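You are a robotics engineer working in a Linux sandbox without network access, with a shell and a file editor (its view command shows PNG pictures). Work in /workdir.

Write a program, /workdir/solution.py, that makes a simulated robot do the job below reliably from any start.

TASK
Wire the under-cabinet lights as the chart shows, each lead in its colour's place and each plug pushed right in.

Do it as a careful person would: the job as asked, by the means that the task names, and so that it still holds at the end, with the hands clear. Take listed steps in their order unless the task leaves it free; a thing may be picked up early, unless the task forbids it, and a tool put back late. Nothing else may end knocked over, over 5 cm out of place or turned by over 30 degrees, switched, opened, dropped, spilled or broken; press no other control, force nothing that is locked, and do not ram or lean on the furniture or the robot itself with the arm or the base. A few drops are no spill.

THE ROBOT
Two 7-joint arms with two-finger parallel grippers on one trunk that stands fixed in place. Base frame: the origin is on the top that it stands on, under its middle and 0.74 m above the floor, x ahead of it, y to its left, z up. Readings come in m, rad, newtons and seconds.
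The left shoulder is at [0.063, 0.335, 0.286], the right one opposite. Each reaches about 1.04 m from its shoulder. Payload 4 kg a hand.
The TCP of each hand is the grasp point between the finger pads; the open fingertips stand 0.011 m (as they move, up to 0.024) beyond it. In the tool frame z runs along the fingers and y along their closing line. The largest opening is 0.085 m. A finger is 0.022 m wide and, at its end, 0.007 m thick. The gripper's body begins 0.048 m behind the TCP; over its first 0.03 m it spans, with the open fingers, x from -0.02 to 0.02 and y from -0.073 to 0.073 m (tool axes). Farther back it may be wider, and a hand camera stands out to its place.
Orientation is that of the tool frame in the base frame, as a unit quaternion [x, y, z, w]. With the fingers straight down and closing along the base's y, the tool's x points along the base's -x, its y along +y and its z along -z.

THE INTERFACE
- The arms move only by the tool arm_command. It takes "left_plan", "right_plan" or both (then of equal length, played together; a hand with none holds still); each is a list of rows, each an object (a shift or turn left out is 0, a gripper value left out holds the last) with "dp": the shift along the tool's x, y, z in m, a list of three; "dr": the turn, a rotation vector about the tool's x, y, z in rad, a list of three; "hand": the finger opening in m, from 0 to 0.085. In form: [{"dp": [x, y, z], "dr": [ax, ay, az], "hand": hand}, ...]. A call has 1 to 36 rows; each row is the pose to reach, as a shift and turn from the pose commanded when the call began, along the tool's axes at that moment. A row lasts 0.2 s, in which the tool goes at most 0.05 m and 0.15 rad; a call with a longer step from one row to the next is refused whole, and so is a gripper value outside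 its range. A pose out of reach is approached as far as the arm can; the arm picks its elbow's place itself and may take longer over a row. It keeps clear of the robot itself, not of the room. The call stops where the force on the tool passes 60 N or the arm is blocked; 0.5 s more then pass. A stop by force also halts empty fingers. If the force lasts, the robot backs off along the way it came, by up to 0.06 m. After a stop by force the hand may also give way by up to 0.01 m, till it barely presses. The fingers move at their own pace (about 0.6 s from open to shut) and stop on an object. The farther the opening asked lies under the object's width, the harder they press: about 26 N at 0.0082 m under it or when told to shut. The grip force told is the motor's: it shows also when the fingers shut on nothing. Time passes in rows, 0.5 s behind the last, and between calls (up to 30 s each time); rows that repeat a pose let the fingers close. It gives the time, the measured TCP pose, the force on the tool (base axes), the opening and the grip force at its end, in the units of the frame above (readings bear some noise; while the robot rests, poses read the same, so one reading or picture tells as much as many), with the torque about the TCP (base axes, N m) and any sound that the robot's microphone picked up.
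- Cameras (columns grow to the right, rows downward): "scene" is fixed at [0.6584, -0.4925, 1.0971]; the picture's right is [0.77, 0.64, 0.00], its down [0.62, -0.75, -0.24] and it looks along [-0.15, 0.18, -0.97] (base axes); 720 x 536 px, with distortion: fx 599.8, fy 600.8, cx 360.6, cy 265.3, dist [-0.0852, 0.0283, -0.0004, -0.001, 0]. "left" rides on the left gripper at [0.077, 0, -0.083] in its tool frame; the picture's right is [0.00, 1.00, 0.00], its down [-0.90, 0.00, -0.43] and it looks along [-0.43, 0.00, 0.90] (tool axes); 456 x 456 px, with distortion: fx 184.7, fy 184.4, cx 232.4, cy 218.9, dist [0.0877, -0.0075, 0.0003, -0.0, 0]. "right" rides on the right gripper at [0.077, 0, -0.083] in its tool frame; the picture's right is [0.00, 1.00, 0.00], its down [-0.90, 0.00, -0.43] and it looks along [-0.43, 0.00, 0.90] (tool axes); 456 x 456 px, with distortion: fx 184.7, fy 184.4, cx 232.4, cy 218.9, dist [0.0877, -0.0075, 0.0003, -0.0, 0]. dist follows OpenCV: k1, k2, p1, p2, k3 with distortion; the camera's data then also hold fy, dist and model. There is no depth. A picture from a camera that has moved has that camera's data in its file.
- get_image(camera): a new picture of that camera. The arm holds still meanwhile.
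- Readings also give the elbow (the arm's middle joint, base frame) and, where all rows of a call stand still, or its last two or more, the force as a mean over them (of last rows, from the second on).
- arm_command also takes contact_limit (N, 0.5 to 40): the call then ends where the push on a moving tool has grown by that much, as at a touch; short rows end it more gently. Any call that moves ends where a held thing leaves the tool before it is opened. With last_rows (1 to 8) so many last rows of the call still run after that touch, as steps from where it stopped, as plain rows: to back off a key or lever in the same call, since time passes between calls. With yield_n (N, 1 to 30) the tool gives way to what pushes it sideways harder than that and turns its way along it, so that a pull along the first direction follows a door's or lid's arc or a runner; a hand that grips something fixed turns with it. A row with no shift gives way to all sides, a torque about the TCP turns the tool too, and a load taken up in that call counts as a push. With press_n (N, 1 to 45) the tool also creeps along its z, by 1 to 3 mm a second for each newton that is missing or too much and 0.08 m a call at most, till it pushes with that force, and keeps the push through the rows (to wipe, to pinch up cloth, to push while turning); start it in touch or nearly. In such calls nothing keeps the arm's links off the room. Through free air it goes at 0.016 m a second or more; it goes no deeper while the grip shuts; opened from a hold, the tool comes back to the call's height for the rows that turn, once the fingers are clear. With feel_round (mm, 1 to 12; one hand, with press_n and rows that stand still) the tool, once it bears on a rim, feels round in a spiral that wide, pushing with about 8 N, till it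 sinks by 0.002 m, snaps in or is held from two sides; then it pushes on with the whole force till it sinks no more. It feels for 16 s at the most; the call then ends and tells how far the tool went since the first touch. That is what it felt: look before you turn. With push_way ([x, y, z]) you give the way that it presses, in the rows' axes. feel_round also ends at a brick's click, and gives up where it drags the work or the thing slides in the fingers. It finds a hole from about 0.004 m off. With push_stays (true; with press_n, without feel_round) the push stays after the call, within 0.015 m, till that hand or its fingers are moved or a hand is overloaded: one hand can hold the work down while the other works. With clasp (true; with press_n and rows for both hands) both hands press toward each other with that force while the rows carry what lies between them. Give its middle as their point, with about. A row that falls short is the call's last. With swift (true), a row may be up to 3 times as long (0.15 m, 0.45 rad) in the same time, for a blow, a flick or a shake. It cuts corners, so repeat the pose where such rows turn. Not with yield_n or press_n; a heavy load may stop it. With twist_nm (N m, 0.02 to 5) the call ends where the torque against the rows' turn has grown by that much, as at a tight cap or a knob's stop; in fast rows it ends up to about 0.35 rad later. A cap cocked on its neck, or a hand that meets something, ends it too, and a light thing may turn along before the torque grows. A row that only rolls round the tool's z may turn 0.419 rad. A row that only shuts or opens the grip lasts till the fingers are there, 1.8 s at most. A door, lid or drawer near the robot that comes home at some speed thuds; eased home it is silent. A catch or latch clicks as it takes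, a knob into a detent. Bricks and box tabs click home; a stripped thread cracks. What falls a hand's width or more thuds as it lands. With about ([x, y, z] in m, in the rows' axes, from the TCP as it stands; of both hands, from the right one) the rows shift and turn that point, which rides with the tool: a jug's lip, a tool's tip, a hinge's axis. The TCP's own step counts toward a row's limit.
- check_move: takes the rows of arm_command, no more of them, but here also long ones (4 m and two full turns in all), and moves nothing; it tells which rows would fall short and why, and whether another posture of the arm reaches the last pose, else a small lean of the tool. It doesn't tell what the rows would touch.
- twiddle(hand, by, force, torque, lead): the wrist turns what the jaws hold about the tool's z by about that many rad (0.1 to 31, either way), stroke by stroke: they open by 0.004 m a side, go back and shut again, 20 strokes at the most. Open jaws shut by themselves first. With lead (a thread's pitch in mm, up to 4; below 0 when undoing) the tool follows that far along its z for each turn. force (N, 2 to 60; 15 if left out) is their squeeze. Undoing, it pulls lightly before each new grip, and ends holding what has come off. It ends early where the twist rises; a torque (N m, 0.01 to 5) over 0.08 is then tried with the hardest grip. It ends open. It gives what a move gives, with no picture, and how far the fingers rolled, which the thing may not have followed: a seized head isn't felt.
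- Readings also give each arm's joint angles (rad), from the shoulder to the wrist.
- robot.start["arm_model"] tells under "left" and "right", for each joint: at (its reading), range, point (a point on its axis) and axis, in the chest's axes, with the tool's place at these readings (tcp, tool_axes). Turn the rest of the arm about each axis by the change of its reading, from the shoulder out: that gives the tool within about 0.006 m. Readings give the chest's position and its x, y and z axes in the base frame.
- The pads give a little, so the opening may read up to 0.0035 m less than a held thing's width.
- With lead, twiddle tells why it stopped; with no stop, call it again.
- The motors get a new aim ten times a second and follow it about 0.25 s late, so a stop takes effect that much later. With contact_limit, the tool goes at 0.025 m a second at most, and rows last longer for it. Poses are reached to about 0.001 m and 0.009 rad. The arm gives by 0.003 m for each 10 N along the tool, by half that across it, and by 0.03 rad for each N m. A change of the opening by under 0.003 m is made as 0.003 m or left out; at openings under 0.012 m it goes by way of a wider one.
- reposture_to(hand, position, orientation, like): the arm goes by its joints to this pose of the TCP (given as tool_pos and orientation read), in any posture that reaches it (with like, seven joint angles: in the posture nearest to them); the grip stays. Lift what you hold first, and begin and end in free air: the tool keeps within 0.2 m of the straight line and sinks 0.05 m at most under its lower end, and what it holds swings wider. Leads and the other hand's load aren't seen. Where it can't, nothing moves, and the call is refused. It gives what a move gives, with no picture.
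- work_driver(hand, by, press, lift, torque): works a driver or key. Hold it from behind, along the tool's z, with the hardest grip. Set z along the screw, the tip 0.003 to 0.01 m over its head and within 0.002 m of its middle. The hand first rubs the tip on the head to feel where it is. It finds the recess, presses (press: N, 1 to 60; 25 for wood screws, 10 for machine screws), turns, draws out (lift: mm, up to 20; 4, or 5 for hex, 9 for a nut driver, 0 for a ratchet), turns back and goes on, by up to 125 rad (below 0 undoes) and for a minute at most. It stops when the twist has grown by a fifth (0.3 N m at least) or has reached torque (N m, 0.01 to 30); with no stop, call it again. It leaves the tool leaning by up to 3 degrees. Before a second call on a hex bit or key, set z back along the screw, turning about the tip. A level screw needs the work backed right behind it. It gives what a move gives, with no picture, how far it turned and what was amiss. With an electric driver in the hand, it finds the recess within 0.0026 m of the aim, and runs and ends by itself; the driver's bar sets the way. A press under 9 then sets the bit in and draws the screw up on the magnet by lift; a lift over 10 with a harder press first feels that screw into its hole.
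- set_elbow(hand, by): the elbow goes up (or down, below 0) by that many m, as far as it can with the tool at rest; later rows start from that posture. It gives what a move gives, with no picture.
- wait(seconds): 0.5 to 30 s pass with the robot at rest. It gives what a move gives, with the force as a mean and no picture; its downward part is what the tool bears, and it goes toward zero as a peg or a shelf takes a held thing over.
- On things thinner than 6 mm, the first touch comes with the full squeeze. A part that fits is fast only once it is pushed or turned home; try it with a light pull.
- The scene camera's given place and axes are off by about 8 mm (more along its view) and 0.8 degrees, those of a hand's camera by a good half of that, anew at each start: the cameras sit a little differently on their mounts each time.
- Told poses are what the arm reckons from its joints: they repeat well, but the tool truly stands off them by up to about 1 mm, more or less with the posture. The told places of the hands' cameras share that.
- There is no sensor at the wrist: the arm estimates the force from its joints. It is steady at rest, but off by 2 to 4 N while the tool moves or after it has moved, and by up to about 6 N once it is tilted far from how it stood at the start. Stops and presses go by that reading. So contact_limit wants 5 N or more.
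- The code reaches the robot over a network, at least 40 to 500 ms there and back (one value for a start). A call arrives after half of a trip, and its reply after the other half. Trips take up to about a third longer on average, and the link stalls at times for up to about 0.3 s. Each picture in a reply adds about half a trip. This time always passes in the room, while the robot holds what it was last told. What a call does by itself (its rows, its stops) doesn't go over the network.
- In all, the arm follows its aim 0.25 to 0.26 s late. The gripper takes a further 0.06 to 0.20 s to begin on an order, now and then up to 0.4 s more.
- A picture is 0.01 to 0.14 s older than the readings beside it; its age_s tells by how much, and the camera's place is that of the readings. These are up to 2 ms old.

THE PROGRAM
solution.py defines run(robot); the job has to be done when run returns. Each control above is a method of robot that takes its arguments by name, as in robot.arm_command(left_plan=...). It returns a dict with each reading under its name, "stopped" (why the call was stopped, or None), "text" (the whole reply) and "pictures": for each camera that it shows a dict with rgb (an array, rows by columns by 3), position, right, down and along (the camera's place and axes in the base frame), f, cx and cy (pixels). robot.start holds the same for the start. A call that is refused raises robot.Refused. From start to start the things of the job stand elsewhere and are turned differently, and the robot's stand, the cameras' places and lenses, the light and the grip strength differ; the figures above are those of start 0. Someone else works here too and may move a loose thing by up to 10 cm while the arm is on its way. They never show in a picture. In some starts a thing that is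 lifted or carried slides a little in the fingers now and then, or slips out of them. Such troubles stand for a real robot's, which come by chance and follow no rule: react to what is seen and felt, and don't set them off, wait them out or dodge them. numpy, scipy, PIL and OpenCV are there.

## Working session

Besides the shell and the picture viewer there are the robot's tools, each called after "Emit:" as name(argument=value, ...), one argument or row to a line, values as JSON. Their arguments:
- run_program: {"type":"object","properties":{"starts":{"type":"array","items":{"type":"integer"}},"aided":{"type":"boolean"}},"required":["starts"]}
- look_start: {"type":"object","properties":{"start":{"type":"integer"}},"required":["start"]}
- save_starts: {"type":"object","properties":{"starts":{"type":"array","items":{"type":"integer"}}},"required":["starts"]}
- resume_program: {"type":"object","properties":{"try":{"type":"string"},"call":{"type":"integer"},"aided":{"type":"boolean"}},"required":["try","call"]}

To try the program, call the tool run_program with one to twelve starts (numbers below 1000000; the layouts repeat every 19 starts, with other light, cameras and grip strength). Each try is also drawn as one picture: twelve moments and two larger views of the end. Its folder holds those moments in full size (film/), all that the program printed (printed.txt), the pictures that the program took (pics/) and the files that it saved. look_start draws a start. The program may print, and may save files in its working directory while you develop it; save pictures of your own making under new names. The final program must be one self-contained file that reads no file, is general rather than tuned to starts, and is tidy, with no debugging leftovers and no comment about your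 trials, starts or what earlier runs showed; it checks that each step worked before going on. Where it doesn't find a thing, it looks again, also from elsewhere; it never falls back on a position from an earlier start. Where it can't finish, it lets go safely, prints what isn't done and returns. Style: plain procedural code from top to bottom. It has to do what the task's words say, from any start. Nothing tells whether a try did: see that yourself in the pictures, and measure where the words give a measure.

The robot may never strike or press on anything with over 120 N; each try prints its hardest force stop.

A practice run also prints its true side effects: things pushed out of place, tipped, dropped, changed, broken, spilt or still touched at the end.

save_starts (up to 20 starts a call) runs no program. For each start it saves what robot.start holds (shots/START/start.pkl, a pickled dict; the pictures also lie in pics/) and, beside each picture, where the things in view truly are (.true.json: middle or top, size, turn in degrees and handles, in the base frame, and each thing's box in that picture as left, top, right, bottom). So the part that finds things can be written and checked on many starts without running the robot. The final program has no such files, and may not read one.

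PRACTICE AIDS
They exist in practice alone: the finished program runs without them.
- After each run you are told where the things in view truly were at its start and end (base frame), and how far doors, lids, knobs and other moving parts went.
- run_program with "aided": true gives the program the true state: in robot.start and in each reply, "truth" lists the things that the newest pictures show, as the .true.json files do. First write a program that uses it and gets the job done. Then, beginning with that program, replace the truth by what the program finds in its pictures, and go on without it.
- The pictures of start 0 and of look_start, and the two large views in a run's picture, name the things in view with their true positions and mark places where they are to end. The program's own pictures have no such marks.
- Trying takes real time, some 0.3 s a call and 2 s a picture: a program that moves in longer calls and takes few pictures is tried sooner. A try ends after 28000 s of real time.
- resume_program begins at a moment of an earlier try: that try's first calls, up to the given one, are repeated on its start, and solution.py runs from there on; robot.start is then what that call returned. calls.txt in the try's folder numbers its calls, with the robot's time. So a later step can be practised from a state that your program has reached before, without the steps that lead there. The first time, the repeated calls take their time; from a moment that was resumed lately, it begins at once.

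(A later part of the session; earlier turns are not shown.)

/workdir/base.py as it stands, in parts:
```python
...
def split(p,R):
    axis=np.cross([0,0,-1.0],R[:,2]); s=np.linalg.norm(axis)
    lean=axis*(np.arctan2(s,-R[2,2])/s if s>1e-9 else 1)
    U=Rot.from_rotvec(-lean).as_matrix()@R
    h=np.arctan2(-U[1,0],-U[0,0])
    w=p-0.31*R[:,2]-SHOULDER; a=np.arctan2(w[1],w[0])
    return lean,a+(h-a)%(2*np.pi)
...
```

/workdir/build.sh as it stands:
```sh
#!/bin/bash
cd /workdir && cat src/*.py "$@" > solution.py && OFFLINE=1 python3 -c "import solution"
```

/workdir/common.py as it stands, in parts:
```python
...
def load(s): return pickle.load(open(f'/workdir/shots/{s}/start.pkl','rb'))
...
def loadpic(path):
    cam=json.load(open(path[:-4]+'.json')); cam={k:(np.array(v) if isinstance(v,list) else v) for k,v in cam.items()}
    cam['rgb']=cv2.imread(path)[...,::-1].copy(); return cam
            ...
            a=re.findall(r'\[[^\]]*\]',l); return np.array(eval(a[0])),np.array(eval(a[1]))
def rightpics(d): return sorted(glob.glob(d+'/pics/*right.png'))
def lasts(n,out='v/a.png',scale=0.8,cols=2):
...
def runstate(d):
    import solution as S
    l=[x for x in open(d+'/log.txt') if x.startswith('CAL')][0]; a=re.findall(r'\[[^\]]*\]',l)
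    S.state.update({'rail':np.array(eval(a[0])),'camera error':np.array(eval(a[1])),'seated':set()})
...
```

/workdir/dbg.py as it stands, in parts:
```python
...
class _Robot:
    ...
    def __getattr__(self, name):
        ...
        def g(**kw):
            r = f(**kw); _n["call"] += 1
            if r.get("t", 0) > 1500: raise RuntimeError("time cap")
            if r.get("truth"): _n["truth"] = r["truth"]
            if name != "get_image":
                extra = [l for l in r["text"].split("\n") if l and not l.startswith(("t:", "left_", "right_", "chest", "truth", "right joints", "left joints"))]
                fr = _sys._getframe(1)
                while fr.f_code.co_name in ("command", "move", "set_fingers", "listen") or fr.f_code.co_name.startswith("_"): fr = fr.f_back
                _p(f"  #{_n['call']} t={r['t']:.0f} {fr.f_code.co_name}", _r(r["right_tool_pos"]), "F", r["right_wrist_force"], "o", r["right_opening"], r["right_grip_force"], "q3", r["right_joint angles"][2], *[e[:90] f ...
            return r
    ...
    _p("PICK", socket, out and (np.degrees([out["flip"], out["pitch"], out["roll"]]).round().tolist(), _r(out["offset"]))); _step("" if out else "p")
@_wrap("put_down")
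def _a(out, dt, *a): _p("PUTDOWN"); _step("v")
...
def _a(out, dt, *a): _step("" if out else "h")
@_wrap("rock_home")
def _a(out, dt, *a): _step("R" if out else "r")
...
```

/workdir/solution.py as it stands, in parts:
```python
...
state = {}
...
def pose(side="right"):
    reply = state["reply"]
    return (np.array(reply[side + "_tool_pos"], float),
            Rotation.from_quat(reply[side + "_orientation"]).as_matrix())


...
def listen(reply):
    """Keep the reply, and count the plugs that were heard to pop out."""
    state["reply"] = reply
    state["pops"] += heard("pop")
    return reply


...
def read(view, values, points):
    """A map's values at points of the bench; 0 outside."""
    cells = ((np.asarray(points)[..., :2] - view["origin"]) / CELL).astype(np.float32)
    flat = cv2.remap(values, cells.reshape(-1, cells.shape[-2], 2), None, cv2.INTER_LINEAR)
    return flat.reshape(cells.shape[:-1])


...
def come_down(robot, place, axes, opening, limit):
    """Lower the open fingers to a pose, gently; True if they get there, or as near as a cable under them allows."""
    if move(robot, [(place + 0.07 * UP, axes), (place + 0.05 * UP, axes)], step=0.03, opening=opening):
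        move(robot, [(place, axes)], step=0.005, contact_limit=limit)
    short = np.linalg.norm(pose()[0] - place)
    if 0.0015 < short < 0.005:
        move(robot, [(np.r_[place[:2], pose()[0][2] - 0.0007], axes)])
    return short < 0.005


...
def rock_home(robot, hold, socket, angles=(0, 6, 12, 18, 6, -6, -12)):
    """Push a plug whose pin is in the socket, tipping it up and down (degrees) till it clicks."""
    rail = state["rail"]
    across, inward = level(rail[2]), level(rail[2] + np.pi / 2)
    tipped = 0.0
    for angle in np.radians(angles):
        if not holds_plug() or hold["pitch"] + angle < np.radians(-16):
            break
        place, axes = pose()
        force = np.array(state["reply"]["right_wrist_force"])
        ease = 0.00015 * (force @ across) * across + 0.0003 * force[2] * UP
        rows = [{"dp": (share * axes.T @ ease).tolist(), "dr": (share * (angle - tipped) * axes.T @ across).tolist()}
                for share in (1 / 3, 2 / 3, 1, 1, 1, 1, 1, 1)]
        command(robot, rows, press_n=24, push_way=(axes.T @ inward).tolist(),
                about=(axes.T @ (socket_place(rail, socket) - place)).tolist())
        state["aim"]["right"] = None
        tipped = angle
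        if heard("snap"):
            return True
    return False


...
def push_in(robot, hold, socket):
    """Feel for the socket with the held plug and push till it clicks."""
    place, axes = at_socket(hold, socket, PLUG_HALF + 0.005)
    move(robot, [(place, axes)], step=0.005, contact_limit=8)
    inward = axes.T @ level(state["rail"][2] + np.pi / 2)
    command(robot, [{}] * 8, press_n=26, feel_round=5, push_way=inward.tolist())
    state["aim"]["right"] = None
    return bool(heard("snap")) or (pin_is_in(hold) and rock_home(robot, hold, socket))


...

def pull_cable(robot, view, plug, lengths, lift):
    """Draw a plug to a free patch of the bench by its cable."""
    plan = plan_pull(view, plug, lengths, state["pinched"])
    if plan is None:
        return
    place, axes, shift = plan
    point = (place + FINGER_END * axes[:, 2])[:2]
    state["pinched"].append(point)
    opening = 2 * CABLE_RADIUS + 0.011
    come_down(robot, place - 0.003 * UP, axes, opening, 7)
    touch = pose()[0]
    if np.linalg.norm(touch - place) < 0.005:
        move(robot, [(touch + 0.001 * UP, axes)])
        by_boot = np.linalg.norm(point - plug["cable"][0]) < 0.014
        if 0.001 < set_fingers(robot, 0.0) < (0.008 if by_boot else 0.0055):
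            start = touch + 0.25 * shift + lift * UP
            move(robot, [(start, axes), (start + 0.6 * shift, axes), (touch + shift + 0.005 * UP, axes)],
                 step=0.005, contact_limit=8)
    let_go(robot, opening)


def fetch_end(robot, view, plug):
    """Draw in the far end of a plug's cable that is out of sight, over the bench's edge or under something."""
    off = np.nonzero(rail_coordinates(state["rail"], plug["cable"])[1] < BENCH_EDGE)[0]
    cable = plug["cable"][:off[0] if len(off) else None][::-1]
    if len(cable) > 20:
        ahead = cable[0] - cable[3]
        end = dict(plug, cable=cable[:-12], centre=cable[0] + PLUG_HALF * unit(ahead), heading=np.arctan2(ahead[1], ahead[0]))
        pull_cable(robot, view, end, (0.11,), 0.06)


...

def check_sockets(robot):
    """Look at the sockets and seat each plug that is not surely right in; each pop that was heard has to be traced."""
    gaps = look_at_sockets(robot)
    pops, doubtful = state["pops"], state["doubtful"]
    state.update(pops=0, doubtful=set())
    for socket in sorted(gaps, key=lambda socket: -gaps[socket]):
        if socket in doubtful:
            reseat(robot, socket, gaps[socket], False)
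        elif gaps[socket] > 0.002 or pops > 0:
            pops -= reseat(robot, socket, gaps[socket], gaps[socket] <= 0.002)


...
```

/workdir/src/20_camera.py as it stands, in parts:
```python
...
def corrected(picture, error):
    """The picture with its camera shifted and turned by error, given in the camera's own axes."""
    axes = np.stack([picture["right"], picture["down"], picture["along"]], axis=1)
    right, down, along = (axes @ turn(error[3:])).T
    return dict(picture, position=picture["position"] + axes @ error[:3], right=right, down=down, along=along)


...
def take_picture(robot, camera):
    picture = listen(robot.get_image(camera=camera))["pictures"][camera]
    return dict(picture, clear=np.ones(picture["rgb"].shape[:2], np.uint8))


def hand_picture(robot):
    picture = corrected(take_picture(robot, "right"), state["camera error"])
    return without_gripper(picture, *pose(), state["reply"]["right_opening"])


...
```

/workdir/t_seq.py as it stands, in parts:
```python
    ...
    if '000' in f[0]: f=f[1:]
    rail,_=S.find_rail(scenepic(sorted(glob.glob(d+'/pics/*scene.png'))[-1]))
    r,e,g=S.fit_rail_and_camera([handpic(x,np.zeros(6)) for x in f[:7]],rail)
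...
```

View /workdir/v/a.png

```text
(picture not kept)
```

```bash
cd /workdir && sed -i 's/+ 10 \* swerve \*\* 2 + 200 \* length/+ (10 + 3 * index) * swerve ** 2 + 200 * length/' src/50_handle.py && grep -n "swerve \*\* 2" src/50_handle.py && ./build.sh dbg.py && echo built
```

```text
268:                                + (10 + 3 * index) * swerve ** 2 + 200 * length, place, axes, shift))
built
```

Emit:
run_program(
  starts=[22,25,27,31,34,36],
)

```text
start 22: the program crashed; ended at 8 s after 4 calls; force stops 0; side effects: none; picture: runs/016_start22/film.png
truly, at the start (base frame, m): black lead middle [0.246, -0.367, 0.003]; black plug middle [0.332, -0.336, 0.007], turned 136.0 degrees; black plug middle [0.311, -0.303, 0.007], turned -64.0 degrees; blue lead middle [0.456, -0.33, 0.003]; blue plug middle [0.546, -0.32, 0.007], turned 118.0 degrees; blue plug middle [0.533, -0.282, 0.007], turned -83.0 degrees; white lead middle [0.814, -0.281, 0.002]; white plug middle [0.695, -0.32, 0.007], turned 102.0 degrees; white plug middle [0.689, -0.28, 0.007], turned -86.0 degrees; white lead middle [0.437, -0.407, 0.002]; white plug middle [0.562, -0.409, 0.007], turned 101.0 degrees; white plug middle [0.557, -0.37, 0.007], turned -86.0 degrees; white lead middle [0.776, -0.414, 0.002]; white plug middle [0.65, -0.419, 0.007], turned 86.0 degrees; white plug middle [0.655, -0.379, 0.007], turned -101.0 degrees; wiring chart middle [0.644, 0.001, 0.133], turned 2.0 degrees
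truly, at the end (base frame, m): black lead middle [0.246, -0.367, 0.003]; black plug middle [0.332, -0.336, 0.007], turned 136.0 degrees; black plug middle [0.311, -0.303, 0.007], turned -64.0 degrees; blue lead middle [0.456, -0.33, 0.003]; blue plug middle [0.546, -0.32, 0.007], turned 118.0 degrees; blue plug middle [0.533, -0.282, 0.007], turned -83.0 degrees; white lead middle [0.814, -0.281, 0.002]; white plug middle [0.695, -0.32, 0.007], turned 102.0 degrees; white plug middle [0.689, -0.28, 0.007], turned -86.0 degrees; white lead middle [0.437, -0.407, 0.002]; white plug middle [0.562, -0.409, 0.007], turned 101.0 degrees; white plug middle [0.557, -0.37, 0.007], turned -86.0 degrees; white lead middle [0.776, -0.414, 0.002]; white plug middle [0.65, -0.419, 0.007], turned 86.0 degrees; white plug middle [0.655, -0.379, 0.007], turned -101.0 degrees; leaflet middle [0.59, 0.221, 0.133], turned 180.0 degrees
STEPS None
Traceback (most recent call last):
  File "solution.py", line 1192, in run
    _run(r)
    ~~~~^^^
  File "solution.py", line 1075, in run
    state["rail"], state["camera error"], good = measure_rail(robot, rail)
                                                 ~~~~~~~~~~~~^^^^^^^^^^^^^
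  File "solution.py", line 1134, in _g
    t = _time.process_time(); out = f(*a, **kw); after(out, _time.process_time() - t, *a, **kw); return out
                                    ~^^^^^^^^^^
  File "solution.py", line 355, in measure_rail
    move(robot, [(place, axes)] if pictures else [(place + 0.07 * UP, axes), (place, axes)], opening=NARROW)
    ~~~~^^^^^^^^^^^^^^^^^^^^^^^^^^^^^^^^^^^^^^^^^^^^^^^^^^^^^^^^^^^^^^^^^^^^^^^^^^^^^^^^^^^^^^^^^^^^^^^^^^^^
  File "solution.py", line 119, in move
    start = state["aim"].get(side) or pose(side)
                                      ~~~~^^^^^^
  File "solution.py", line 69, in pose
    return (np.array(reply[side + "_tool_pos"], float),
                     ~~~~~^^^^^^^^^^^^^^^^^^^^
KeyError: 'right_tool_pos'

start 25: the program crashed; ended at 8 s after 4 calls; force stops 0; side effects: none; picture: runs/016_start25/film.png
truly, at the start (base frame, m): black lead middle [0.228, -0.249, 0.003]; black plug middle [0.309, -0.291, 0.007], turned 90.0 degrees; black plug middle [0.319, -0.252, 0.007], turned -108.0 degrees; blue lead middle [0.372, -0.246, 0.003]; blue plug middle [0.439, -0.267, 0.007], turned 73.0 degrees; blue plug middle [0.454, -0.23, 0.007], turned -122.0 degrees; white lead middle [0.752, -0.241, 0.002]; white plug middle [0.629, -0.268, 0.007], turned 96.0 degrees; white plug middle [0.627, -0.227, 0.007], turned -92.0 degrees; white lead middle [0.424, -0.353, 0.002]; white plug middle [0.544, -0.316, 0.007], turned 120.0 degrees; white plug middle [0.526, -0.28, 0.007], turned -68.0 degrees; white lead middle [0.762, -0.34, 0.002]; white plug middle [0.64, -0.367, 0.007], turned 96.0 degrees; white plug middle [0.637, -0.327, 0.007], turned -92.0 degrees; wiring chart middle [0.502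, 0.044, 0.133], turned -4.0 degrees
truly, at the end (base frame, m): black lead middle [0.228, -0.249, 0.003]; black plug middle [0.309, -0.291, 0.007], turned 90.0 degrees; black plug middle [0.319, -0.252, 0.007], turned -108.0 degrees; blue lead middle [0.372, -0.246, 0.003]; blue plug middle [0.439, -0.267, 0.007], turned 73.0 degrees; blue plug middle [0.454, -0.23, 0.007], turned -122.0 degrees; white lead middle [0.752, -0.241, 0.002]; white plug middle [0.629, -0.268, 0.007], turned 96.0 degrees; white plug middle [0.627, -0.227, 0.007], turned -92.0 degrees; white lead middle [0.424, -0.353, 0.002]; white plug middle [0.544, -0.316, 0.007], turned 120.0 degrees; white plug middle [0.526, -0.28, 0.007], turned -68.0 degrees; white lead middle [0.762, -0.34, 0.002]; white plug middle [0.64, -0.367, 0.007], turned 96.0 degrees; white plug middle [0.637, -0.327, 0.007], turned -92.0 degrees; leaflet middle [0.54, 0.271, 0.133], turned 180.0 degrees
STEPS None
Traceback (most recent call last):
  File "solution.py", line 1192, in run
    _run(r)
    ~~~~^^^
  File "solution.py", line 1075, in run
    state["rail"], state["camera error"], good = measure_rail(robot, rail)
                                                 ~~~~~~~~~~~~^^^^^^^^^^^^^
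  File "solution.py", line 1134, in _g
    t = _time.process_time(); out = f(*a, **kw); after(out, _time.process_time() - t, *a, **kw); return out
                                    ~^^^^^^^^^^
  File "solution.py", line 355, in measure_rail
    move(robot, [(place, axes)] if pictures else [(place + 0.07 * UP, axes), (place, axes)], opening=NARROW)
    ~~~~^^^^^^^^^^^^^^^^^^^^^^^^^^^^^^^^^^^^^^^^^^^^^^^^^^^^^^^^^^^^^^^^^^^^^^^^^^^^^^^^^^^^^^^^^^^^^^^^^^^^
  File "solution.py", line 119, in move
    start = state["aim"].get(side) or pose(side)
                                      ~~~~^^^^^^
  File "solution.py", line 69, in pose
    return (np.array(reply[side + "_tool_pos"], float),
                     ~~~~~^^^^^^^^^^^^^^^^^^^^
KeyError: 'right_tool_pos'

start 27: the program crashed; ended at 10 s after 4 calls; force stops 0; side effects: none; picture: runs/016_start27/film.png
truly, at the start (base frame, m): black lead middle [0.17, -0.239, 0.003]; black plug middle [0.259, -0.257, 0.007], turned 105.0 degrees; black plug middle [0.259, -0.217, 0.007], turned -95.0 degrees; blue lead middle [0.366, -0.295, 0.003]; blue plug middle [0.452, -0.264, 0.007], turned 130.0 degrees; blue plug middle [0.431, -0.231, 0.007], turned -65.0 degrees; white lead middle [0.787, -0.234, 0.002]; white plug middle [0.663, -0.253, 0.007], turned 93.0 degrees; white plug middle [0.663, -0.212, 0.007], turned -95.0 degrees; white lead middle [0.38, -0.349, 0.003]; white plug middle [0.505, -0.365, 0.007], turned -88.0 degrees; white plug middle [0.503, -0.325, 0.007], turned -86.0 degrees; white lead middle [0.696, -0.285, 0.002]; white plug middle [0.588, -0.284, 0.007], turned 110.0 degrees; white plug middle [0.576, -0.245, 0.007], turned -78.0 degrees; wiring chart middle [0.467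, 0.032, 0.133], turned -2.0 degrees
truly, at the end (base frame, m): black lead middle [0.17, -0.239, 0.003]; black plug middle [0.259, -0.257, 0.007], turned 105.0 degrees; black plug middle [0.259, -0.217, 0.007], turned -95.0 degrees; blue lead middle [0.366, -0.295, 0.003]; blue plug middle [0.452, -0.264, 0.007], turned 130.0 degrees; blue plug middle [0.431, -0.231, 0.007], turned -65.0 degrees; white lead middle [0.787, -0.234, 0.002]; white plug middle [0.663, -0.253, 0.007], turned 93.0 degrees; white plug middle [0.663, -0.212, 0.007], turned -95.0 degrees; white lead middle [0.38, -0.349, 0.003]; white plug middle [0.505, -0.365, 0.007], turned -88.0 degrees; white plug middle [0.503, -0.325, 0.007], turned -86.0 degrees; white lead middle [0.696, -0.285, 0.002]; white plug middle [0.588, -0.284, 0.007], turned 110.0 degrees; white plug middle [0.576, -0.245, 0.007], turned -78.0 degrees; leaflet middle [0.54, 0.271, 0.133], turned 180.0 degrees
STEPS None
Traceback (most recent call last):
  File "solution.py", line 1192, in run
    _run(r)
    ~~~~^^^
  File "solution.py", line 1075, in run
    state["rail"], state["camera error"], good = measure_rail(robot, rail)
                                                 ~~~~~~~~~~~~^^^^^^^^^^^^^
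  File "solution.py", line 1134, in _g
    t = _time.process_time(); out = f(*a, **kw); after(out, _time.process_time() - t, *a, **kw); return out
                                    ~^^^^^^^^^^
  File "solution.py", line 355, in measure_rail
    move(robot, [(place, axes)] if pictures else [(place + 0.07 * UP, axes), (place, axes)], opening=NARROW)
    ~~~~^^^^^^^^^^^^^^^^^^^^^^^^^^^^^^^^^^^^^^^^^^^^^^^^^^^^^^^^^^^^^^^^^^^^^^^^^^^^^^^^^^^^^^^^^^^^^^^^^^^^
  File "solution.py", line 119, in move
    start = state["aim"].get(side) or pose(side)
                                      ~~~~^^^^^^
  File "solution.py", line 69, in pose
    return (np.array(reply[side + "_tool_pos"], float),
                     ~~~~~^^^^^^^^^^^^^^^^^^^^
KeyError: 'right_tool_pos'

start 31: the program crashed; ended at 10 s after 4 calls; force stops 0; side effects: none; picture: runs/016_start31/film.png
truly, at the start (base frame, m): black lead middle [0.319, -0.242, 0.003]; black plug middle [0.408, -0.261, 0.007], turned 32.0 degrees; black plug middle [0.407, -0.222, 0.007], turned -122.0 degrees; blue lead middle [0.411, -0.256, 0.003]; blue plug middle [0.494, -0.276, 0.007], turned 86.0 degrees; blue plug middle [0.5, -0.237, 0.007], turned 123.0 degrees; white lead middle [0.786, -0.221, 0.002]; white plug middle [0.671, -0.266, 0.007], turned 110.0 degrees; white plug middle [0.658, -0.228, 0.007], turned -73.0 degrees; white lead middle [0.3, -0.377, 0.002]; white plug middle [0.422, -0.347, 0.007], turned -67.0 degrees; white plug middle [0.407, -0.31, 0.007], turned -67.0 degrees; white lead middle [0.693, -0.382, 0.001]; white plug middle [0.582, -0.324, 0.007], turned 54.0 degrees; white plug middle [0.606, -0.292, 0.007], turned 53.0 degrees; wiring chart middle [0.532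, 0.043, 0.133], turned -3.0 degrees
truly, at the end (base frame, m): black lead middle [0.319, -0.242, 0.003]; black plug middle [0.408, -0.261, 0.007], turned 32.0 degrees; black plug middle [0.407, -0.222, 0.007], turned -122.0 degrees; blue lead middle [0.411, -0.256, 0.003]; blue plug middle [0.494, -0.276, 0.007], turned 86.0 degrees; blue plug middle [0.5, -0.237, 0.007], turned 123.0 degrees; white lead middle [0.786, -0.221, 0.002]; white plug middle [0.671, -0.266, 0.007], turned 110.0 degrees; white plug middle [0.658, -0.228, 0.007], turned -73.0 degrees; white lead middle [0.3, -0.377, 0.002]; white plug middle [0.422, -0.347, 0.007], turned -67.0 degrees; white plug middle [0.407, -0.31, 0.007], turned -67.0 degrees; white lead middle [0.693, -0.382, 0.001]; white plug middle [0.582, -0.324, 0.007], turned 54.0 degrees; white plug middle [0.606, -0.292, 0.007], turned 53.0 degrees; leaflet middle [0.54, 0.271, 0.133], turned 180.0 degrees
STEPS None
Traceback (most recent call last):
  File "solution.py", line 1192, in run
    _run(r)
    ~~~~^^^
  File "solution.py", line 1075, in run
    state["rail"], state["camera error"], good = measure_rail(robot, rail)
                                                 ~~~~~~~~~~~~^^^^^^^^^^^^^
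  File "solution.py", line 1134, in _g
    t = _time.process_time(); out = f(*a, **kw); after(out, _time.process_time() - t, *a, **kw); return out
                                    ~^^^^^^^^^^
  File "solution.py", line 355, in measure_rail
    move(robot, [(place, axes)] if pictures else [(place + 0.07 * UP, axes), (place, axes)], opening=NARROW)
    ~~~~^^^^^^^^^^^^^^^^^^^^^^^^^^^^^^^^^^^^^^^^^^^^^^^^^^^^^^^^^^^^^^^^^^^^^^^^^^^^^^^^^^^^^^^^^^^^^^^^^^^^
  File "solution.py", line 119, in move
    start = state["aim"].get(side) or pose(side)
                                      ~~~~^^^^^^
  File "solution.py", line 69, in pose
    return (np.array(reply[side + "_tool_pos"], float),
                     ~~~~~^^^^^^^^^^^^^^^^^^^^
KeyError: 'right_tool_pos'

start 34: the program crashed; ended at 9 s after 4 calls; force stops 0; side effects: none; picture: runs/016_start34/film.png
truly, at the start (base frame, m): black lead middle [0.245, -0.226, 0.015]; black plug middle [0.329, -0.251, 0.009], turned 70.0 degrees; black plug middle [0.331, -0.223, 0.007], turned 94.0 degrees; blue lead middle [0.432, -0.223, 0.003]; blue plug middle [0.508, -0.27, 0.007], turned 71.0 degrees; blue plug middle [0.523, -0.234, 0.007], turned -120.0 degrees; white lead middle [0.781, -0.256, 0.002]; white plug middle [0.655, -0.259, 0.007], turned 85.0 degrees; white plug middle [0.661, -0.219, 0.007], turned -103.0 degrees; white lead middle [0.284, -0.26, 0.002]; white plug middle [0.405, -0.295, 0.007], turned 94.0 degrees; white plug middle [0.409, -0.256, 0.007], turned -103.0 degrees; white lead middle [0.689, -0.367, 0.002]; white plug middle [0.565, -0.345, 0.007], turned 72.0 degrees; white plug middle [0.578, -0.307, 0.007], turned -121.0 degrees; wiring chart middle [0.62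, 0.05, 0.133], turned -3.0 degrees
truly, at the end (base frame, m): black lead middle [0.245, -0.226, 0.015]; black plug middle [0.329, -0.251, 0.009], turned 70.0 degrees; black plug middle [0.331, -0.223, 0.007], turned 94.0 degrees; blue lead middle [0.432, -0.223, 0.003]; blue plug middle [0.508, -0.27, 0.007], turned 71.0 degrees; blue plug middle [0.523, -0.234, 0.007], turned -120.0 degrees; white lead middle [0.781, -0.256, 0.002]; white plug middle [0.655, -0.259, 0.007], turned 85.0 degrees; white plug middle [0.661, -0.219, 0.007], turned -103.0 degrees; white lead middle [0.284, -0.26, 0.002]; white plug middle [0.405, -0.295, 0.007], turned 94.0 degrees; white plug middle [0.409, -0.256, 0.007], turned -103.0 degrees; white lead middle [0.689, -0.367, 0.002]; white plug middle [0.565, -0.345, 0.007], turned 72.0 degrees; white plug middle [0.578, -0.307, 0.007], turned -121.0 degrees; leaflet middle [0.54, 0.271, 0.133], turned 180.0 degrees
STEPS None
Traceback (most recent call last):
  File "solution.py", line 1192, in run
    _run(r)
    ~~~~^^^
  File "solution.py", line 1075, in run
    state["rail"], state["camera error"], good = measure_rail(robot, rail)
                                                 ~~~~~~~~~~~~^^^^^^^^^^^^^
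  File "solution.py", line 1134, in _g
    t = _time.process_time(); out = f(*a, **kw); after(out, _time.process_time() - t, *a, **kw); return out
                                    ~^^^^^^^^^^
  File "solution.py", line 355, in measure_rail
    move(robot, [(place, axes)] if pictures else [(place + 0.07 * UP, axes), (place, axes)], opening=NARROW)
    ~~~~^^^^^^^^^^^^^^^^^^^^^^^^^^^^^^^^^^^^^^^^^^^^^^^^^^^^^^^^^^^^^^^^^^^^^^^^^^^^^^^^^^^^^^^^^^^^^^^^^^^^
  File "solution.py", line 119, in move
    start = state["aim"].get(side) or pose(side)
                                      ~~~~^^^^^^
  File "solution.py", line 69, in pose
    return (np.array(reply[side + "_tool_pos"], float),
                     ~~~~~^^^^^^^^^^^^^^^^^^^^
KeyError: 'right_tool_pos'

start 36: the program crashed; ended at 9 s after 4 calls; force stops 0; side effects: none; picture: runs/016_start36/film.png
truly, at the start (base frame, m): black lead middle [0.243, -0.269, 0.003]; black plug middle [0.334, -0.26, 0.007], turned 112.0 degrees; black plug middle [0.322, -0.222, 0.007], turned -79.0 degrees; blue lead middle [0.395, -0.249, 0.003]; blue plug middle [0.476, -0.262, 0.007], turned 92.0 degrees; blue plug middle [0.478, -0.222, 0.007], turned -99.0 degrees; white lead middle [0.823, -0.28, 0.002]; white plug middle [0.698, -0.27, 0.007], turned 79.0 degrees; white plug middle [0.707, -0.231, 0.007], turned -109.0 degrees; white lead middle [0.412, -0.292, 0.004]; white plug middle [0.519, -0.335, 0.007], turned 59.0 degrees; white plug middle [0.54, -0.302, 0.007], turned 61.0 degrees; white lead middle [0.826, -0.367, 0.002]; white plug middle [0.7, -0.358, 0.007], turned 80.0 degrees; white plug middle [0.71, -0.318, 0.007], turned -108.0 degrees; wiring chart middle [0.535, 0.03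, 0.133], turned -1.0 degrees
truly, at the end (base frame, m): black lead middle [0.243, -0.269, 0.003]; black plug middle [0.334, -0.26, 0.007], turned 112.0 degrees; black plug middle [0.322, -0.222, 0.007], turned -79.0 degrees; blue lead middle [0.395, -0.249, 0.003]; blue plug middle [0.476, -0.262, 0.007], turned 92.0 degrees; blue plug middle [0.478, -0.222, 0.007], turned -99.0 degrees; white lead middle [0.823, -0.28, 0.002]; white plug middle [0.698, -0.27, 0.007], turned 79.0 degrees; white plug middle [0.707, -0.231, 0.007], turned -109.0 degrees; white lead middle [0.412, -0.292, 0.004]; white plug middle [0.519, -0.335, 0.007], turned 59.0 degrees; white plug middle [0.54, -0.302, 0.007], turned 61.0 degrees; white lead middle [0.826, -0.367, 0.002]; white plug middle [0.7, -0.358, 0.007], turned 80.0 degrees; white plug middle [0.71, -0.318, 0.007], turned -108.0 degrees; leaflet middle [0.59, 0.271, 0.133], turned 180.0 degrees
STEPS None
Traceback (most recent call last):
  File "solution.py", line 1192, in run
    _run(r)
    ~~~~^^^
  File "solution.py", line 1075, in run
    state["rail"], state["camera error"], good = measure_rail(robot, rail)
                                                 ~~~~~~~~~~~~^^^^^^^^^^^^^
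  File "solution.py", line 1134, in _g
    t = _time.process_time(); out = f(*a, **kw); after(out, _time.process_time() - t, *a, **kw); return out
                                    ~^^^^^^^^^^
  File "solution.py", line 355, in measure_rail
    move(robot, [(place, axes)] if pictures else [(place + 0.07 * UP, axes), (place, axes)], opening=NARROW)
    ~~~~^^^^^^^^^^^^^^^^^^^^^^^^^^^^^^^^^^^^^^^^^^^^^^^^^^^^^^^^^^^^^^^^^^^^^^^^^^^^^^^^^^^^^^^^^^^^^^^^^^^^
  File "solution.py", line 119, in move
    start = state["aim"].get(side) or pose(side)
                                      ~~~~^^^^^^
  File "solution.py", line 69, in pose
    return (np.array(reply[side + "_tool_pos"], float),
                     ~~~~~^^^^^^^^^^^^^^^^^^^^
KeyError: 'right_tool_pos'
```

```bash
cd /workdir && python3 - <<'E'
p='src/20_camera.py'; s=open(p).read()
s=s.replace('''    picture = listen(robot.get_image(camera=camera))["pictures"][camera]
''','''    reply = robot.get_image(camera=camera)
    state["pops"] += str(reply.get("heard")).count("pop")
    picture = reply["pictures"][camera]
''')
open(p,'w').write(s)
E
./build.sh dbg.py; cat > smoke.py <<'E'
"""Stub robot: follows rows exactly, shows the nearest saved picture, random grips/sounds. Catches coding slips only."""
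from common import *
import solution as S, sys, random
from scipy.spatial.transform import Rotation as R
d='runs/013_start7'; runstate(d); CAL=(S.state['rail'].copy(),S.state['camera error'].copy())
files=sorted((f for f in glob.glob(d+'/pics/*right.png')),key=lambda f:int(f.split('/')[-1].split('_')[0]))[8:75]
P=[loadpic(f) for f in files]; scene=loadpic(sorted(glob.glob(d+'/pics/*scene.png'))[-1])
class Stub:
    class Refused(Exception): pass
    def __init__(s):
        s.start=load(7); s.p={k:(np.array(s.start[k+'_tool_pos']),R.from_quat(s.start[k+'_orientation']).as_matrix()) for k in('left','right')}; s.o=0.085; s.n=0
    def rep(s,**kw):
        r={'stopped':None,'text':'','t':s.n,'right_opening':s.o,'right_wrist_force':[0,0,1],'right_grip_force':1,'right_joint angles':[0]*7}; s.n+=1
        for k,(p,a) in s.p.items(): r[k+'_tool_pos']=p.tolist(); r[k+'_orientation']=R.from_matrix(a).as_quat().tolist()
        return dict(r,**kw)
    def arm_command(s,left_plan=None,right_plan=None,**kw):
        k='left' if left_plan else 'right'; rows=left_plan or right_plan; assert 1<=len(rows)<=36; json.dumps([rows,kw])
        last=(np.zeros(3),np.eye(3))
        for r in rows:
            now=(np.array(r.get('dp',[0,0,0.])),R.from_rotvec(r.get('dr',[0,0,0])).as_matrix())
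            assert np.linalg.norm(now[0]-last[0])<=0.05 and R.from_matrix(last[1].T@now[1]).magnitude()<=0.15,(r,last); last=now
            if 'hand' in r: assert 0<=r['hand']<=0.085; s.o=r['hand'] or random.choice([0.014]*8+[0.003,0.003,0,0.018])
        p,a=s.p[k]; stop='contact_limit' in kw and random.random()<0.15
        if not stop: s.p[k]=(p+a@now[0],a@now[1])
        if 'press_n' in kw and 'feel_round' in kw: s.p[k]=(s.p[k][0]+a@np.array(kw['push_way'])*random.choice([0.005,0.012]),s.p[k][1])
        return s.rep(stopped='x' if stop else None,heard='snap' if 'press_n' in kw and random.random()<0.25 else 'pop' if random.random()<0.01 else None)
    def reposture_to(s,hand,position,orientation,like): s.p[hand]=(np.array(position),R.from_quat(orientation).as_matrix()); return s.rep()
    def set_elbow(s,**kw): return s.rep()
    def get_image(s,camera):
        p,a=s.p['right']; e=p+a@S.CAMERA_IN_TOOL
        return {'pictures':{camera:scene if camera=='scene' else min(P,key=lambda q:np.linalg.norm(q['position']-e))},'text':''}
S.fit_rail_and_camera=lambda *a:(*CAL,True)
cache={}; _fl=S.find_leads
def fl(view,colour,count,sockets):
    k=(colour,count,tuple(sockets))
    if k not in cache: cache[k]=_fl(view,colour,count,sockets)
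    return cache[k]
S.find_leads=fl
_lc=S.look_closely
S.look_closely=lambda r,p,f:(lambda o:(o[0] or p,o[1]))(_lc(r,p,f))
calls={}
for n in ('pick_up','put_down','carry','rock_home','push_in','pull_cable','fetch_end','reseat','check_sockets'):
    def w(f,n):
        def g(*a,**k): calls[n]=calls.get(n,0)+1; return f(*a,**k)
        return g
    setattr(S,n,w(getattr(S,n),n))
random.seed(int(sys.argv[1])); r=Stub(); getattr(S,'_run',S.run)(r); print(calls,r.n)
E
(time timeout 500 python3 smoke.py 1) 2>&1 | tail -12
```

```text
/workdir/solution.py:784: RuntimeWarning: divide by zero encountered in scalar divide
  move(robot, [(np.r_[(place + back * min(1.0, 0.04 / np.linalg.norm(back)))[:2], start[0][2]], axes)],
not plugged in: ['driver OUT', 'dimmer IN', 'dimmer OUT', 'splitter IN', 'splitter 1', 'splitter 3', 'light 2']
{'pick_up': 100, 'check_sockets': 30, 'pull_cable': 62, 'carry': 47, 'push_in': 47, 'put_down': 32, 'reseat': 49, 'rock_home': 92, 'fetch_end': 11} 2519

real	6m5.698s
user	6m8.220s
sys	0m3.374s
```

```bash
cd /workdir && sed -i 's|back \* min(1.0, 0.04 / np.linalg.norm(back))|back * 0.04 / max(np.linalg.norm(back), 0.04)|' src/50_handle.py && grep -n "max(np.linalg.norm(back)" src/50_handle.py && ./build.sh dbg.py && echo built
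```

```text
177:        move(robot, [(np.r_[(place + back * 0.04 / max(np.linalg.norm(back), 0.04))[:2], start[0][2]], axes)],
built
```

Emit:
run_program(
  starts=[22,25,27,31,34,36],
)

```text
start 22: the program ran to its end; ended at 597 s after 259 calls; force stops 0; side effects: none; picture: runs/017_start22/film.png
truly, at the start (base frame, m): black lead middle [0.246, -0.367, 0.003]; black plug middle [0.332, -0.336, 0.007], turned 136.0 degrees; black plug middle [0.311, -0.303, 0.007], turned -64.0 degrees; blue lead middle [0.456, -0.33, 0.003]; blue plug middle [0.546, -0.32, 0.007], turned 118.0 degrees; blue plug middle [0.533, -0.282, 0.007], turned -83.0 degrees; white lead middle [0.814, -0.281, 0.002]; white plug middle [0.695, -0.32, 0.007], turned 102.0 degrees; white plug middle [0.689, -0.28, 0.007], turned -86.0 degrees; white lead middle [0.437, -0.407, 0.002]; white plug middle [0.562, -0.409, 0.007], turned 101.0 degrees; white plug middle [0.557, -0.37, 0.007], turned -86.0 degrees; white lead middle [0.776, -0.414, 0.002]; white plug middle [0.65, -0.419, 0.007], turned 86.0 degrees; white plug middle [0.655, -0.379, 0.007], turned -101.0 degrees; wiring chart middle [0.644, 0.001, 0.133], turned 2.0 degrees
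truly, at the end (base frame, m): black lead middle [0.359, -0.336, 0.018]; black plug middle [0.393, -0.248, 0.032], turned 5.0 degrees; black plug middle [0.328, -0.248, 0.032], turned 154.0 degrees; blue lead middle [0.465, -0.336, 0.018]; blue plug middle [0.5, -0.249, 0.032], turned 18.0 degrees; blue plug middle [0.437, -0.248, 0.031], turned 154.0 degrees; white lead middle [0.77, -0.344, 0.015]; white plug middle [0.624, -0.249, 0.032], turned -22.0 degrees; white plug middle [0.915, -0.249, 0.031], turned -3.0 degrees; white lead middle [0.629, -0.365, 0.015]; white plug middle [0.715, -0.249, 0.032], turned 26.0 degrees; white plug middle [0.542, -0.248, 0.032], turned 169.0 degrees; white lead middle [0.701, -0.357, 0.014]; white plug middle [0.583, -0.249, 0.03], turned 5.0 degrees; white plug middle [0.815, -0.249, 0.032], turned -9.0 degrees; leaflet middle [0.59, 0.221, 0.133], turned 180.0 degrees
not plugged in: []
STEPS +++R++v++R+++|

start 25: the program ran to its end; ended at 561 s after 255 calls; force stops 0; side effects: none; picture: runs/017_start25/film.png
truly, at the start (base frame, m): black lead middle [0.228, -0.249, 0.003]; black plug middle [0.309, -0.291, 0.007], turned 90.0 degrees; black plug middle [0.319, -0.252, 0.007], turned -108.0 degrees; blue lead middle [0.372, -0.246, 0.003]; blue plug middle [0.439, -0.267, 0.007], turned 73.0 degrees; blue plug middle [0.454, -0.23, 0.007], turned -122.0 degrees; white lead middle [0.752, -0.241, 0.002]; white plug middle [0.629, -0.268, 0.007], turned 96.0 degrees; white plug middle [0.627, -0.227, 0.007], turned -92.0 degrees; white lead middle [0.424, -0.353, 0.002]; white plug middle [0.544, -0.316, 0.007], turned 120.0 degrees; white plug middle [0.526, -0.28, 0.007], turned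 -68.0 degrees; white lead middle [0.762, -0.34, 0.002]; white plug middle [0.64, -0.367, 0.007], turned 96.0 degrees; white plug middle [0.637, -0.327, 0.007], turned -92.0 degrees; wiring chart middle [0.502, 0.044, 0.133], turned -4.0 degrees
truly, at the end (base frame, m): black lead middle [0.308, -0.286, 0.018]; black plug middle [0.343, -0.198, 0.031], turned 0.0 degrees; black plug middle [0.278, -0.198, 0.031], turned 1.0 degrees; blue lead middle [0.441, -0.27, 0.017]; blue plug middle [0.45, -0.198, 0.031], turned 172.0 degrees; blue plug middle [0.387, -0.198, 0.031], turned 171.0 degrees; white lead middle [0.721, -0.294, 0.013]; white plug middle [0.574, -0.199, 0.032], turned -11.0 degrees; white plug middle [0.864, -0.199, 0.031], turned -1.0 degrees; white lead middle [0.579, -0.315, 0.014]; white plug middle [0.665, -0.199, 0.031], turned 18.0 degrees; white plug middle [0.492, -0.198, 0.031], turned -179.0 degrees; white lead middle [0.648, -0.307, 0.012]; white plug middle [0.533, -0.199, 0.03], turned 28.0 degrees; white plug middle [0.765, -0.199, 0.032], turned -17.0 degrees; leaflet middle [0.54, 0.271, 0.133], turned 180.0 degrees
not plugged in: []
STEPS ++++R+++++cR+|

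start 27: the program ran to its end; ended at 1076 s after 477 calls; force stops 0; side effects: none; picture: runs/017_start27/film.png
truly, at the start (base frame, m): black lead middle [0.17, -0.239, 0.003]; black plug middle [0.259, -0.257, 0.007], turned 105.0 degrees; black plug middle [0.259, -0.217, 0.007], turned -95.0 degrees; blue lead middle [0.366, -0.295, 0.003]; blue plug middle [0.452, -0.264, 0.007], turned 130.0 degrees; blue plug middle [0.431, -0.231, 0.007], turned -65.0 degrees; white lead middle [0.787, -0.234, 0.002]; white plug middle [0.663, -0.253, 0.007], turned 93.0 degrees; white plug middle [0.663, -0.212, 0.007], turned -95.0 degrees; white lead middle [0.38, -0.349, 0.003]; white plug middle [0.505, -0.365, 0.007], turned -88.0 degrees; white plug middle [0.503, -0.325, 0.007], turned -86.0 degrees; white lead middle [0.696, -0.285, 0.002]; white plug middle [0.588, -0.284, 0.007], turned 110.0 degrees; white plug middle [0.576, -0.245, 0.007], turned -78.0 degrees; wiring chart middle [0.467, 0.032, 0.133], turned -2.0 degrees
truly, at the end (base frame, m): black lead middle [0.309, -0.286, 0.017]; black plug middle [0.343, -0.198, 0.032], turned 5.0 degrees; black plug middle [0.278, -0.198, 0.031], turned 1.0 degrees; blue lead middle [0.416, -0.285, 0.017]; blue plug middle [0.45, -0.198, 0.032], turned 16.0 degrees; blue plug middle [0.387, -0.199, 0.032], turned 33.0 degrees; white lead middle [0.802, -0.24, 0.016]; white plug middle [0.665, -0.198, 0.032], turned -28.0 degrees; white plug middle [0.865, -0.198, 0.031], turned -1.0 degrees; white lead middle [0.644, -0.285, 0.024]; white plug middle [0.765, -0.199, 0.031], turned 8.0 degrees; white plug middle [0.492, -0.198, 0.032], turned 178.0 degrees; white lead middle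 [0.59, -0.291, 0.011]; white plug middle [0.533, -0.198, 0.032], turned 148.0 degrees; white plug middle [0.515, -0.208, 0.007], turned -6.0 degrees; leaflet middle [0.54, 0.271, 0.133], turned 180.0 degrees
not plugged in: ['splitter 3']
STEPS +++++??f?f?f+c++??f+|gggg|gggg|gggg|

start 31: the program ran to its end; ended at 655 s after 275 calls; force stops 0; side effects: none; picture: runs/017_start31/film.png
truly, at the start (base frame, m): black lead middle [0.319, -0.242, 0.003]; black plug middle [0.408, -0.261, 0.007], turned 32.0 degrees; black plug middle [0.407, -0.222, 0.007], turned -122.0 degrees; blue lead middle [0.411, -0.256, 0.003]; blue plug middle [0.494, -0.276, 0.007], turned 86.0 degrees; blue plug middle [0.5, -0.237, 0.007], turned 123.0 degrees; white lead middle [0.786, -0.221, 0.002]; white plug middle [0.671, -0.266, 0.007], turned 110.0 degrees; white plug middle [0.658, -0.228, 0.007], turned -73.0 degrees; white lead middle [0.3, -0.377, 0.002]; white plug middle [0.422, -0.347, 0.007], turned -67.0 degrees; white plug middle [0.407, -0.31, 0.007], turned -67.0 degrees; white lead middle [0.693, -0.382, 0.001]; white plug middle [0.582, -0.324, 0.007], turned 54.0 degrees; white plug middle [0.606, -0.292, 0.007], turned 53.0 degrees; wiring chart middle [0.532, 0.043, 0.133], turned -3.0 degrees
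truly, at the end (base frame, m): black lead middle [0.309, -0.286, 0.018]; black plug middle [0.343, -0.199, 0.032], turned 6.0 degrees; black plug middle [0.278, -0.199, 0.032], turned 41.0 degrees; blue lead middle [0.447, -0.274, 0.02]; blue plug middle [0.45, -0.199, 0.032], turned 15.0 degrees; blue plug middle [0.387, -0.199, 0.03], turned -43.0 degrees; white lead middle [0.721, -0.293, 0.021]; white plug middle [0.574, -0.199, 0.031], turned 1.0 degrees; white plug middle [0.864, -0.199, 0.031], turned -6.0 degrees; white lead middle [0.573, -0.315, 0.015]; white plug middle [0.665, -0.199, 0.032], turned 15.0 degrees; white plug middle [0.492, -0.199, 0.032], turned 17.0 degrees; white lead middle [0.65, -0.307, 0.016]; white plug middle [0.533, -0.199, 0.032], turned -7.0 degrees; white plug middle [0.765, -0.199, 0.032], turned -10.0 degrees; leaflet middle [0.54, 0.271, 0.133], turned 180.0 degrees
not plugged in: []
STEPS c+++++++++p+|

start 34: the program ran to its end; ended at 1361 s after 650 calls; force stops 0; side effects: none; picture: runs/017_start34/film.png
truly, at the start (base frame, m): black lead middle [0.245, -0.226, 0.015]; black plug middle [0.329, -0.251, 0.009], turned 70.0 degrees; black plug middle [0.331, -0.223, 0.007], turned 94.0 degrees; blue lead middle [0.432, -0.223, 0.003]; blue plug middle [0.508, -0.27, 0.007], turned 71.0 degrees; blue plug middle [0.523, -0.234, 0.007], turned -120.0 degrees; white lead middle [0.781, -0.256, 0.002]; white plug middle [0.655, -0.259, 0.007], turned 85.0 degrees; white plug middle [0.661, -0.219, 0.007], turned -103.0 degrees; white lead middle [0.284, -0.26, 0.002]; white plug middle [0.405, -0.295, 0.007], turned 94.0 degrees; white plug middle [0.409, -0.256, 0.007], turned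 -103.0 degrees; white lead middle [0.689, -0.367, 0.002]; white plug middle [0.565, -0.345, 0.007], turned 72.0 degrees; white plug middle [0.578, -0.307, 0.007], turned -121.0 degrees; wiring chart middle [0.62, 0.05, 0.133], turned -3.0 degrees
truly, at the end (base frame, m): black lead middle [0.314, -0.282, 0.025]; black plug middle [0.343, -0.198, 0.031], turned -180.0 degrees; black plug middle [0.278, -0.198, 0.031], turned -180.0 degrees; blue lead middle [0.44, -0.28, 0.016]; blue plug middle [0.45, -0.198, 0.031], turned 42.0 degrees; blue plug middle [0.387, -0.199, 0.031], turned 146.0 degrees; white lead middle [0.719, -0.295, 0.014]; white plug middle [0.574, -0.199, 0.032], turned -142.0 degrees; white plug middle [0.864, -0.199, 0.031], turned -3.0 degrees; white lead middle [0.524, -0.265, 0.021]; white plug middle [0.665, -0.198, 0.031], turned 153.0 degrees; white plug middle [0.492, -0.198, 0.032], turned -1.0 degrees; white lead middle [0.646, -0.307, 0.016]; white plug middle [0.533, -0.199, 0.031], turned -3.0 degrees; white plug middle [0.765, -0.199, 0.032], turned -177.0 degrees; leaflet middle [0.54, 0.271, 0.133], turned 180.0 degrees
not plugged in: []
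STEPS +R+++R+R++R+c+gpcpcpcp|gpcpcpcpc|rrd?f|v++|

start 36: the program ran to its end; ended at 721 s after 317 calls; force stops 0; side effects: none; picture: runs/017_start36/film.png
truly, at the start (base frame, m): black lead middle [0.243, -0.269, 0.003]; black plug middle [0.334, -0.26, 0.007], turned 112.0 degrees; black plug middle [0.322, -0.222, 0.007], turned -79.0 degrees; blue lead middle [0.395, -0.249, 0.003]; blue plug middle [0.476, -0.262, 0.007], turned 92.0 degrees; blue plug middle [0.478, -0.222, 0.007], turned -99.0 degrees; white lead middle [0.823, -0.28, 0.002]; white plug middle [0.698, -0.27, 0.007], turned 79.0 degrees; white plug middle [0.707, -0.231, 0.007], turned -109.0 degrees; white lead middle [0.412, -0.292, 0.004]; white plug middle [0.519, -0.335, 0.007], turned 59.0 degrees; white plug middle [0.54, -0.302, 0.007], turned 61.0 degrees; white lead middle [0.826, -0.367, 0.002]; white plug middle [0.7, -0.358, 0.007], turned 80.0 degrees; white plug middle [0.71, -0.318, 0.007], turned -108.0 degrees; wiring chart middle [0.535, 0.03, 0.133], turned -1.0 degrees
truly, at the end (base frame, m): black lead middle [0.365, -0.286, 0.021]; black plug middle [0.393, -0.199, 0.032], turned 116.0 degrees; black plug middle [0.329, -0.2, 0.031], turned 0.0 degrees; blue lead middle [0.469, -0.279, 0.015]; blue plug middle [0.5, -0.199, 0.032], turned 132.0 degrees; blue plug middle [0.437, -0.199, 0.032], turned 11.0 degrees; white lead middle [0.785, -0.287, 0.018]; white plug middle [0.625, -0.199, 0.031], turned -3.0 degrees; white plug middle [0.914, -0.199, 0.031], turned -3.0 degrees; white lead middle [0.644, -0.313, 0.017]; white plug middle [0.715, -0.198, 0.031], turned 176.0 degrees; white plug middle [0.542, -0.199, 0.032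], turned 57.0 degrees; white lead middle [0.699, -0.307, 0.013]; white plug middle [0.583, -0.199, 0.031], turned 11.0 degrees; white plug middle [0.815, -0.199, 0.031], turned -13.0 degrees; leaflet middle [0.59, 0.271, 0.133], turned 180.0 degrees
not plugged in: []
STEPS +cgpccR+++++++++|
```

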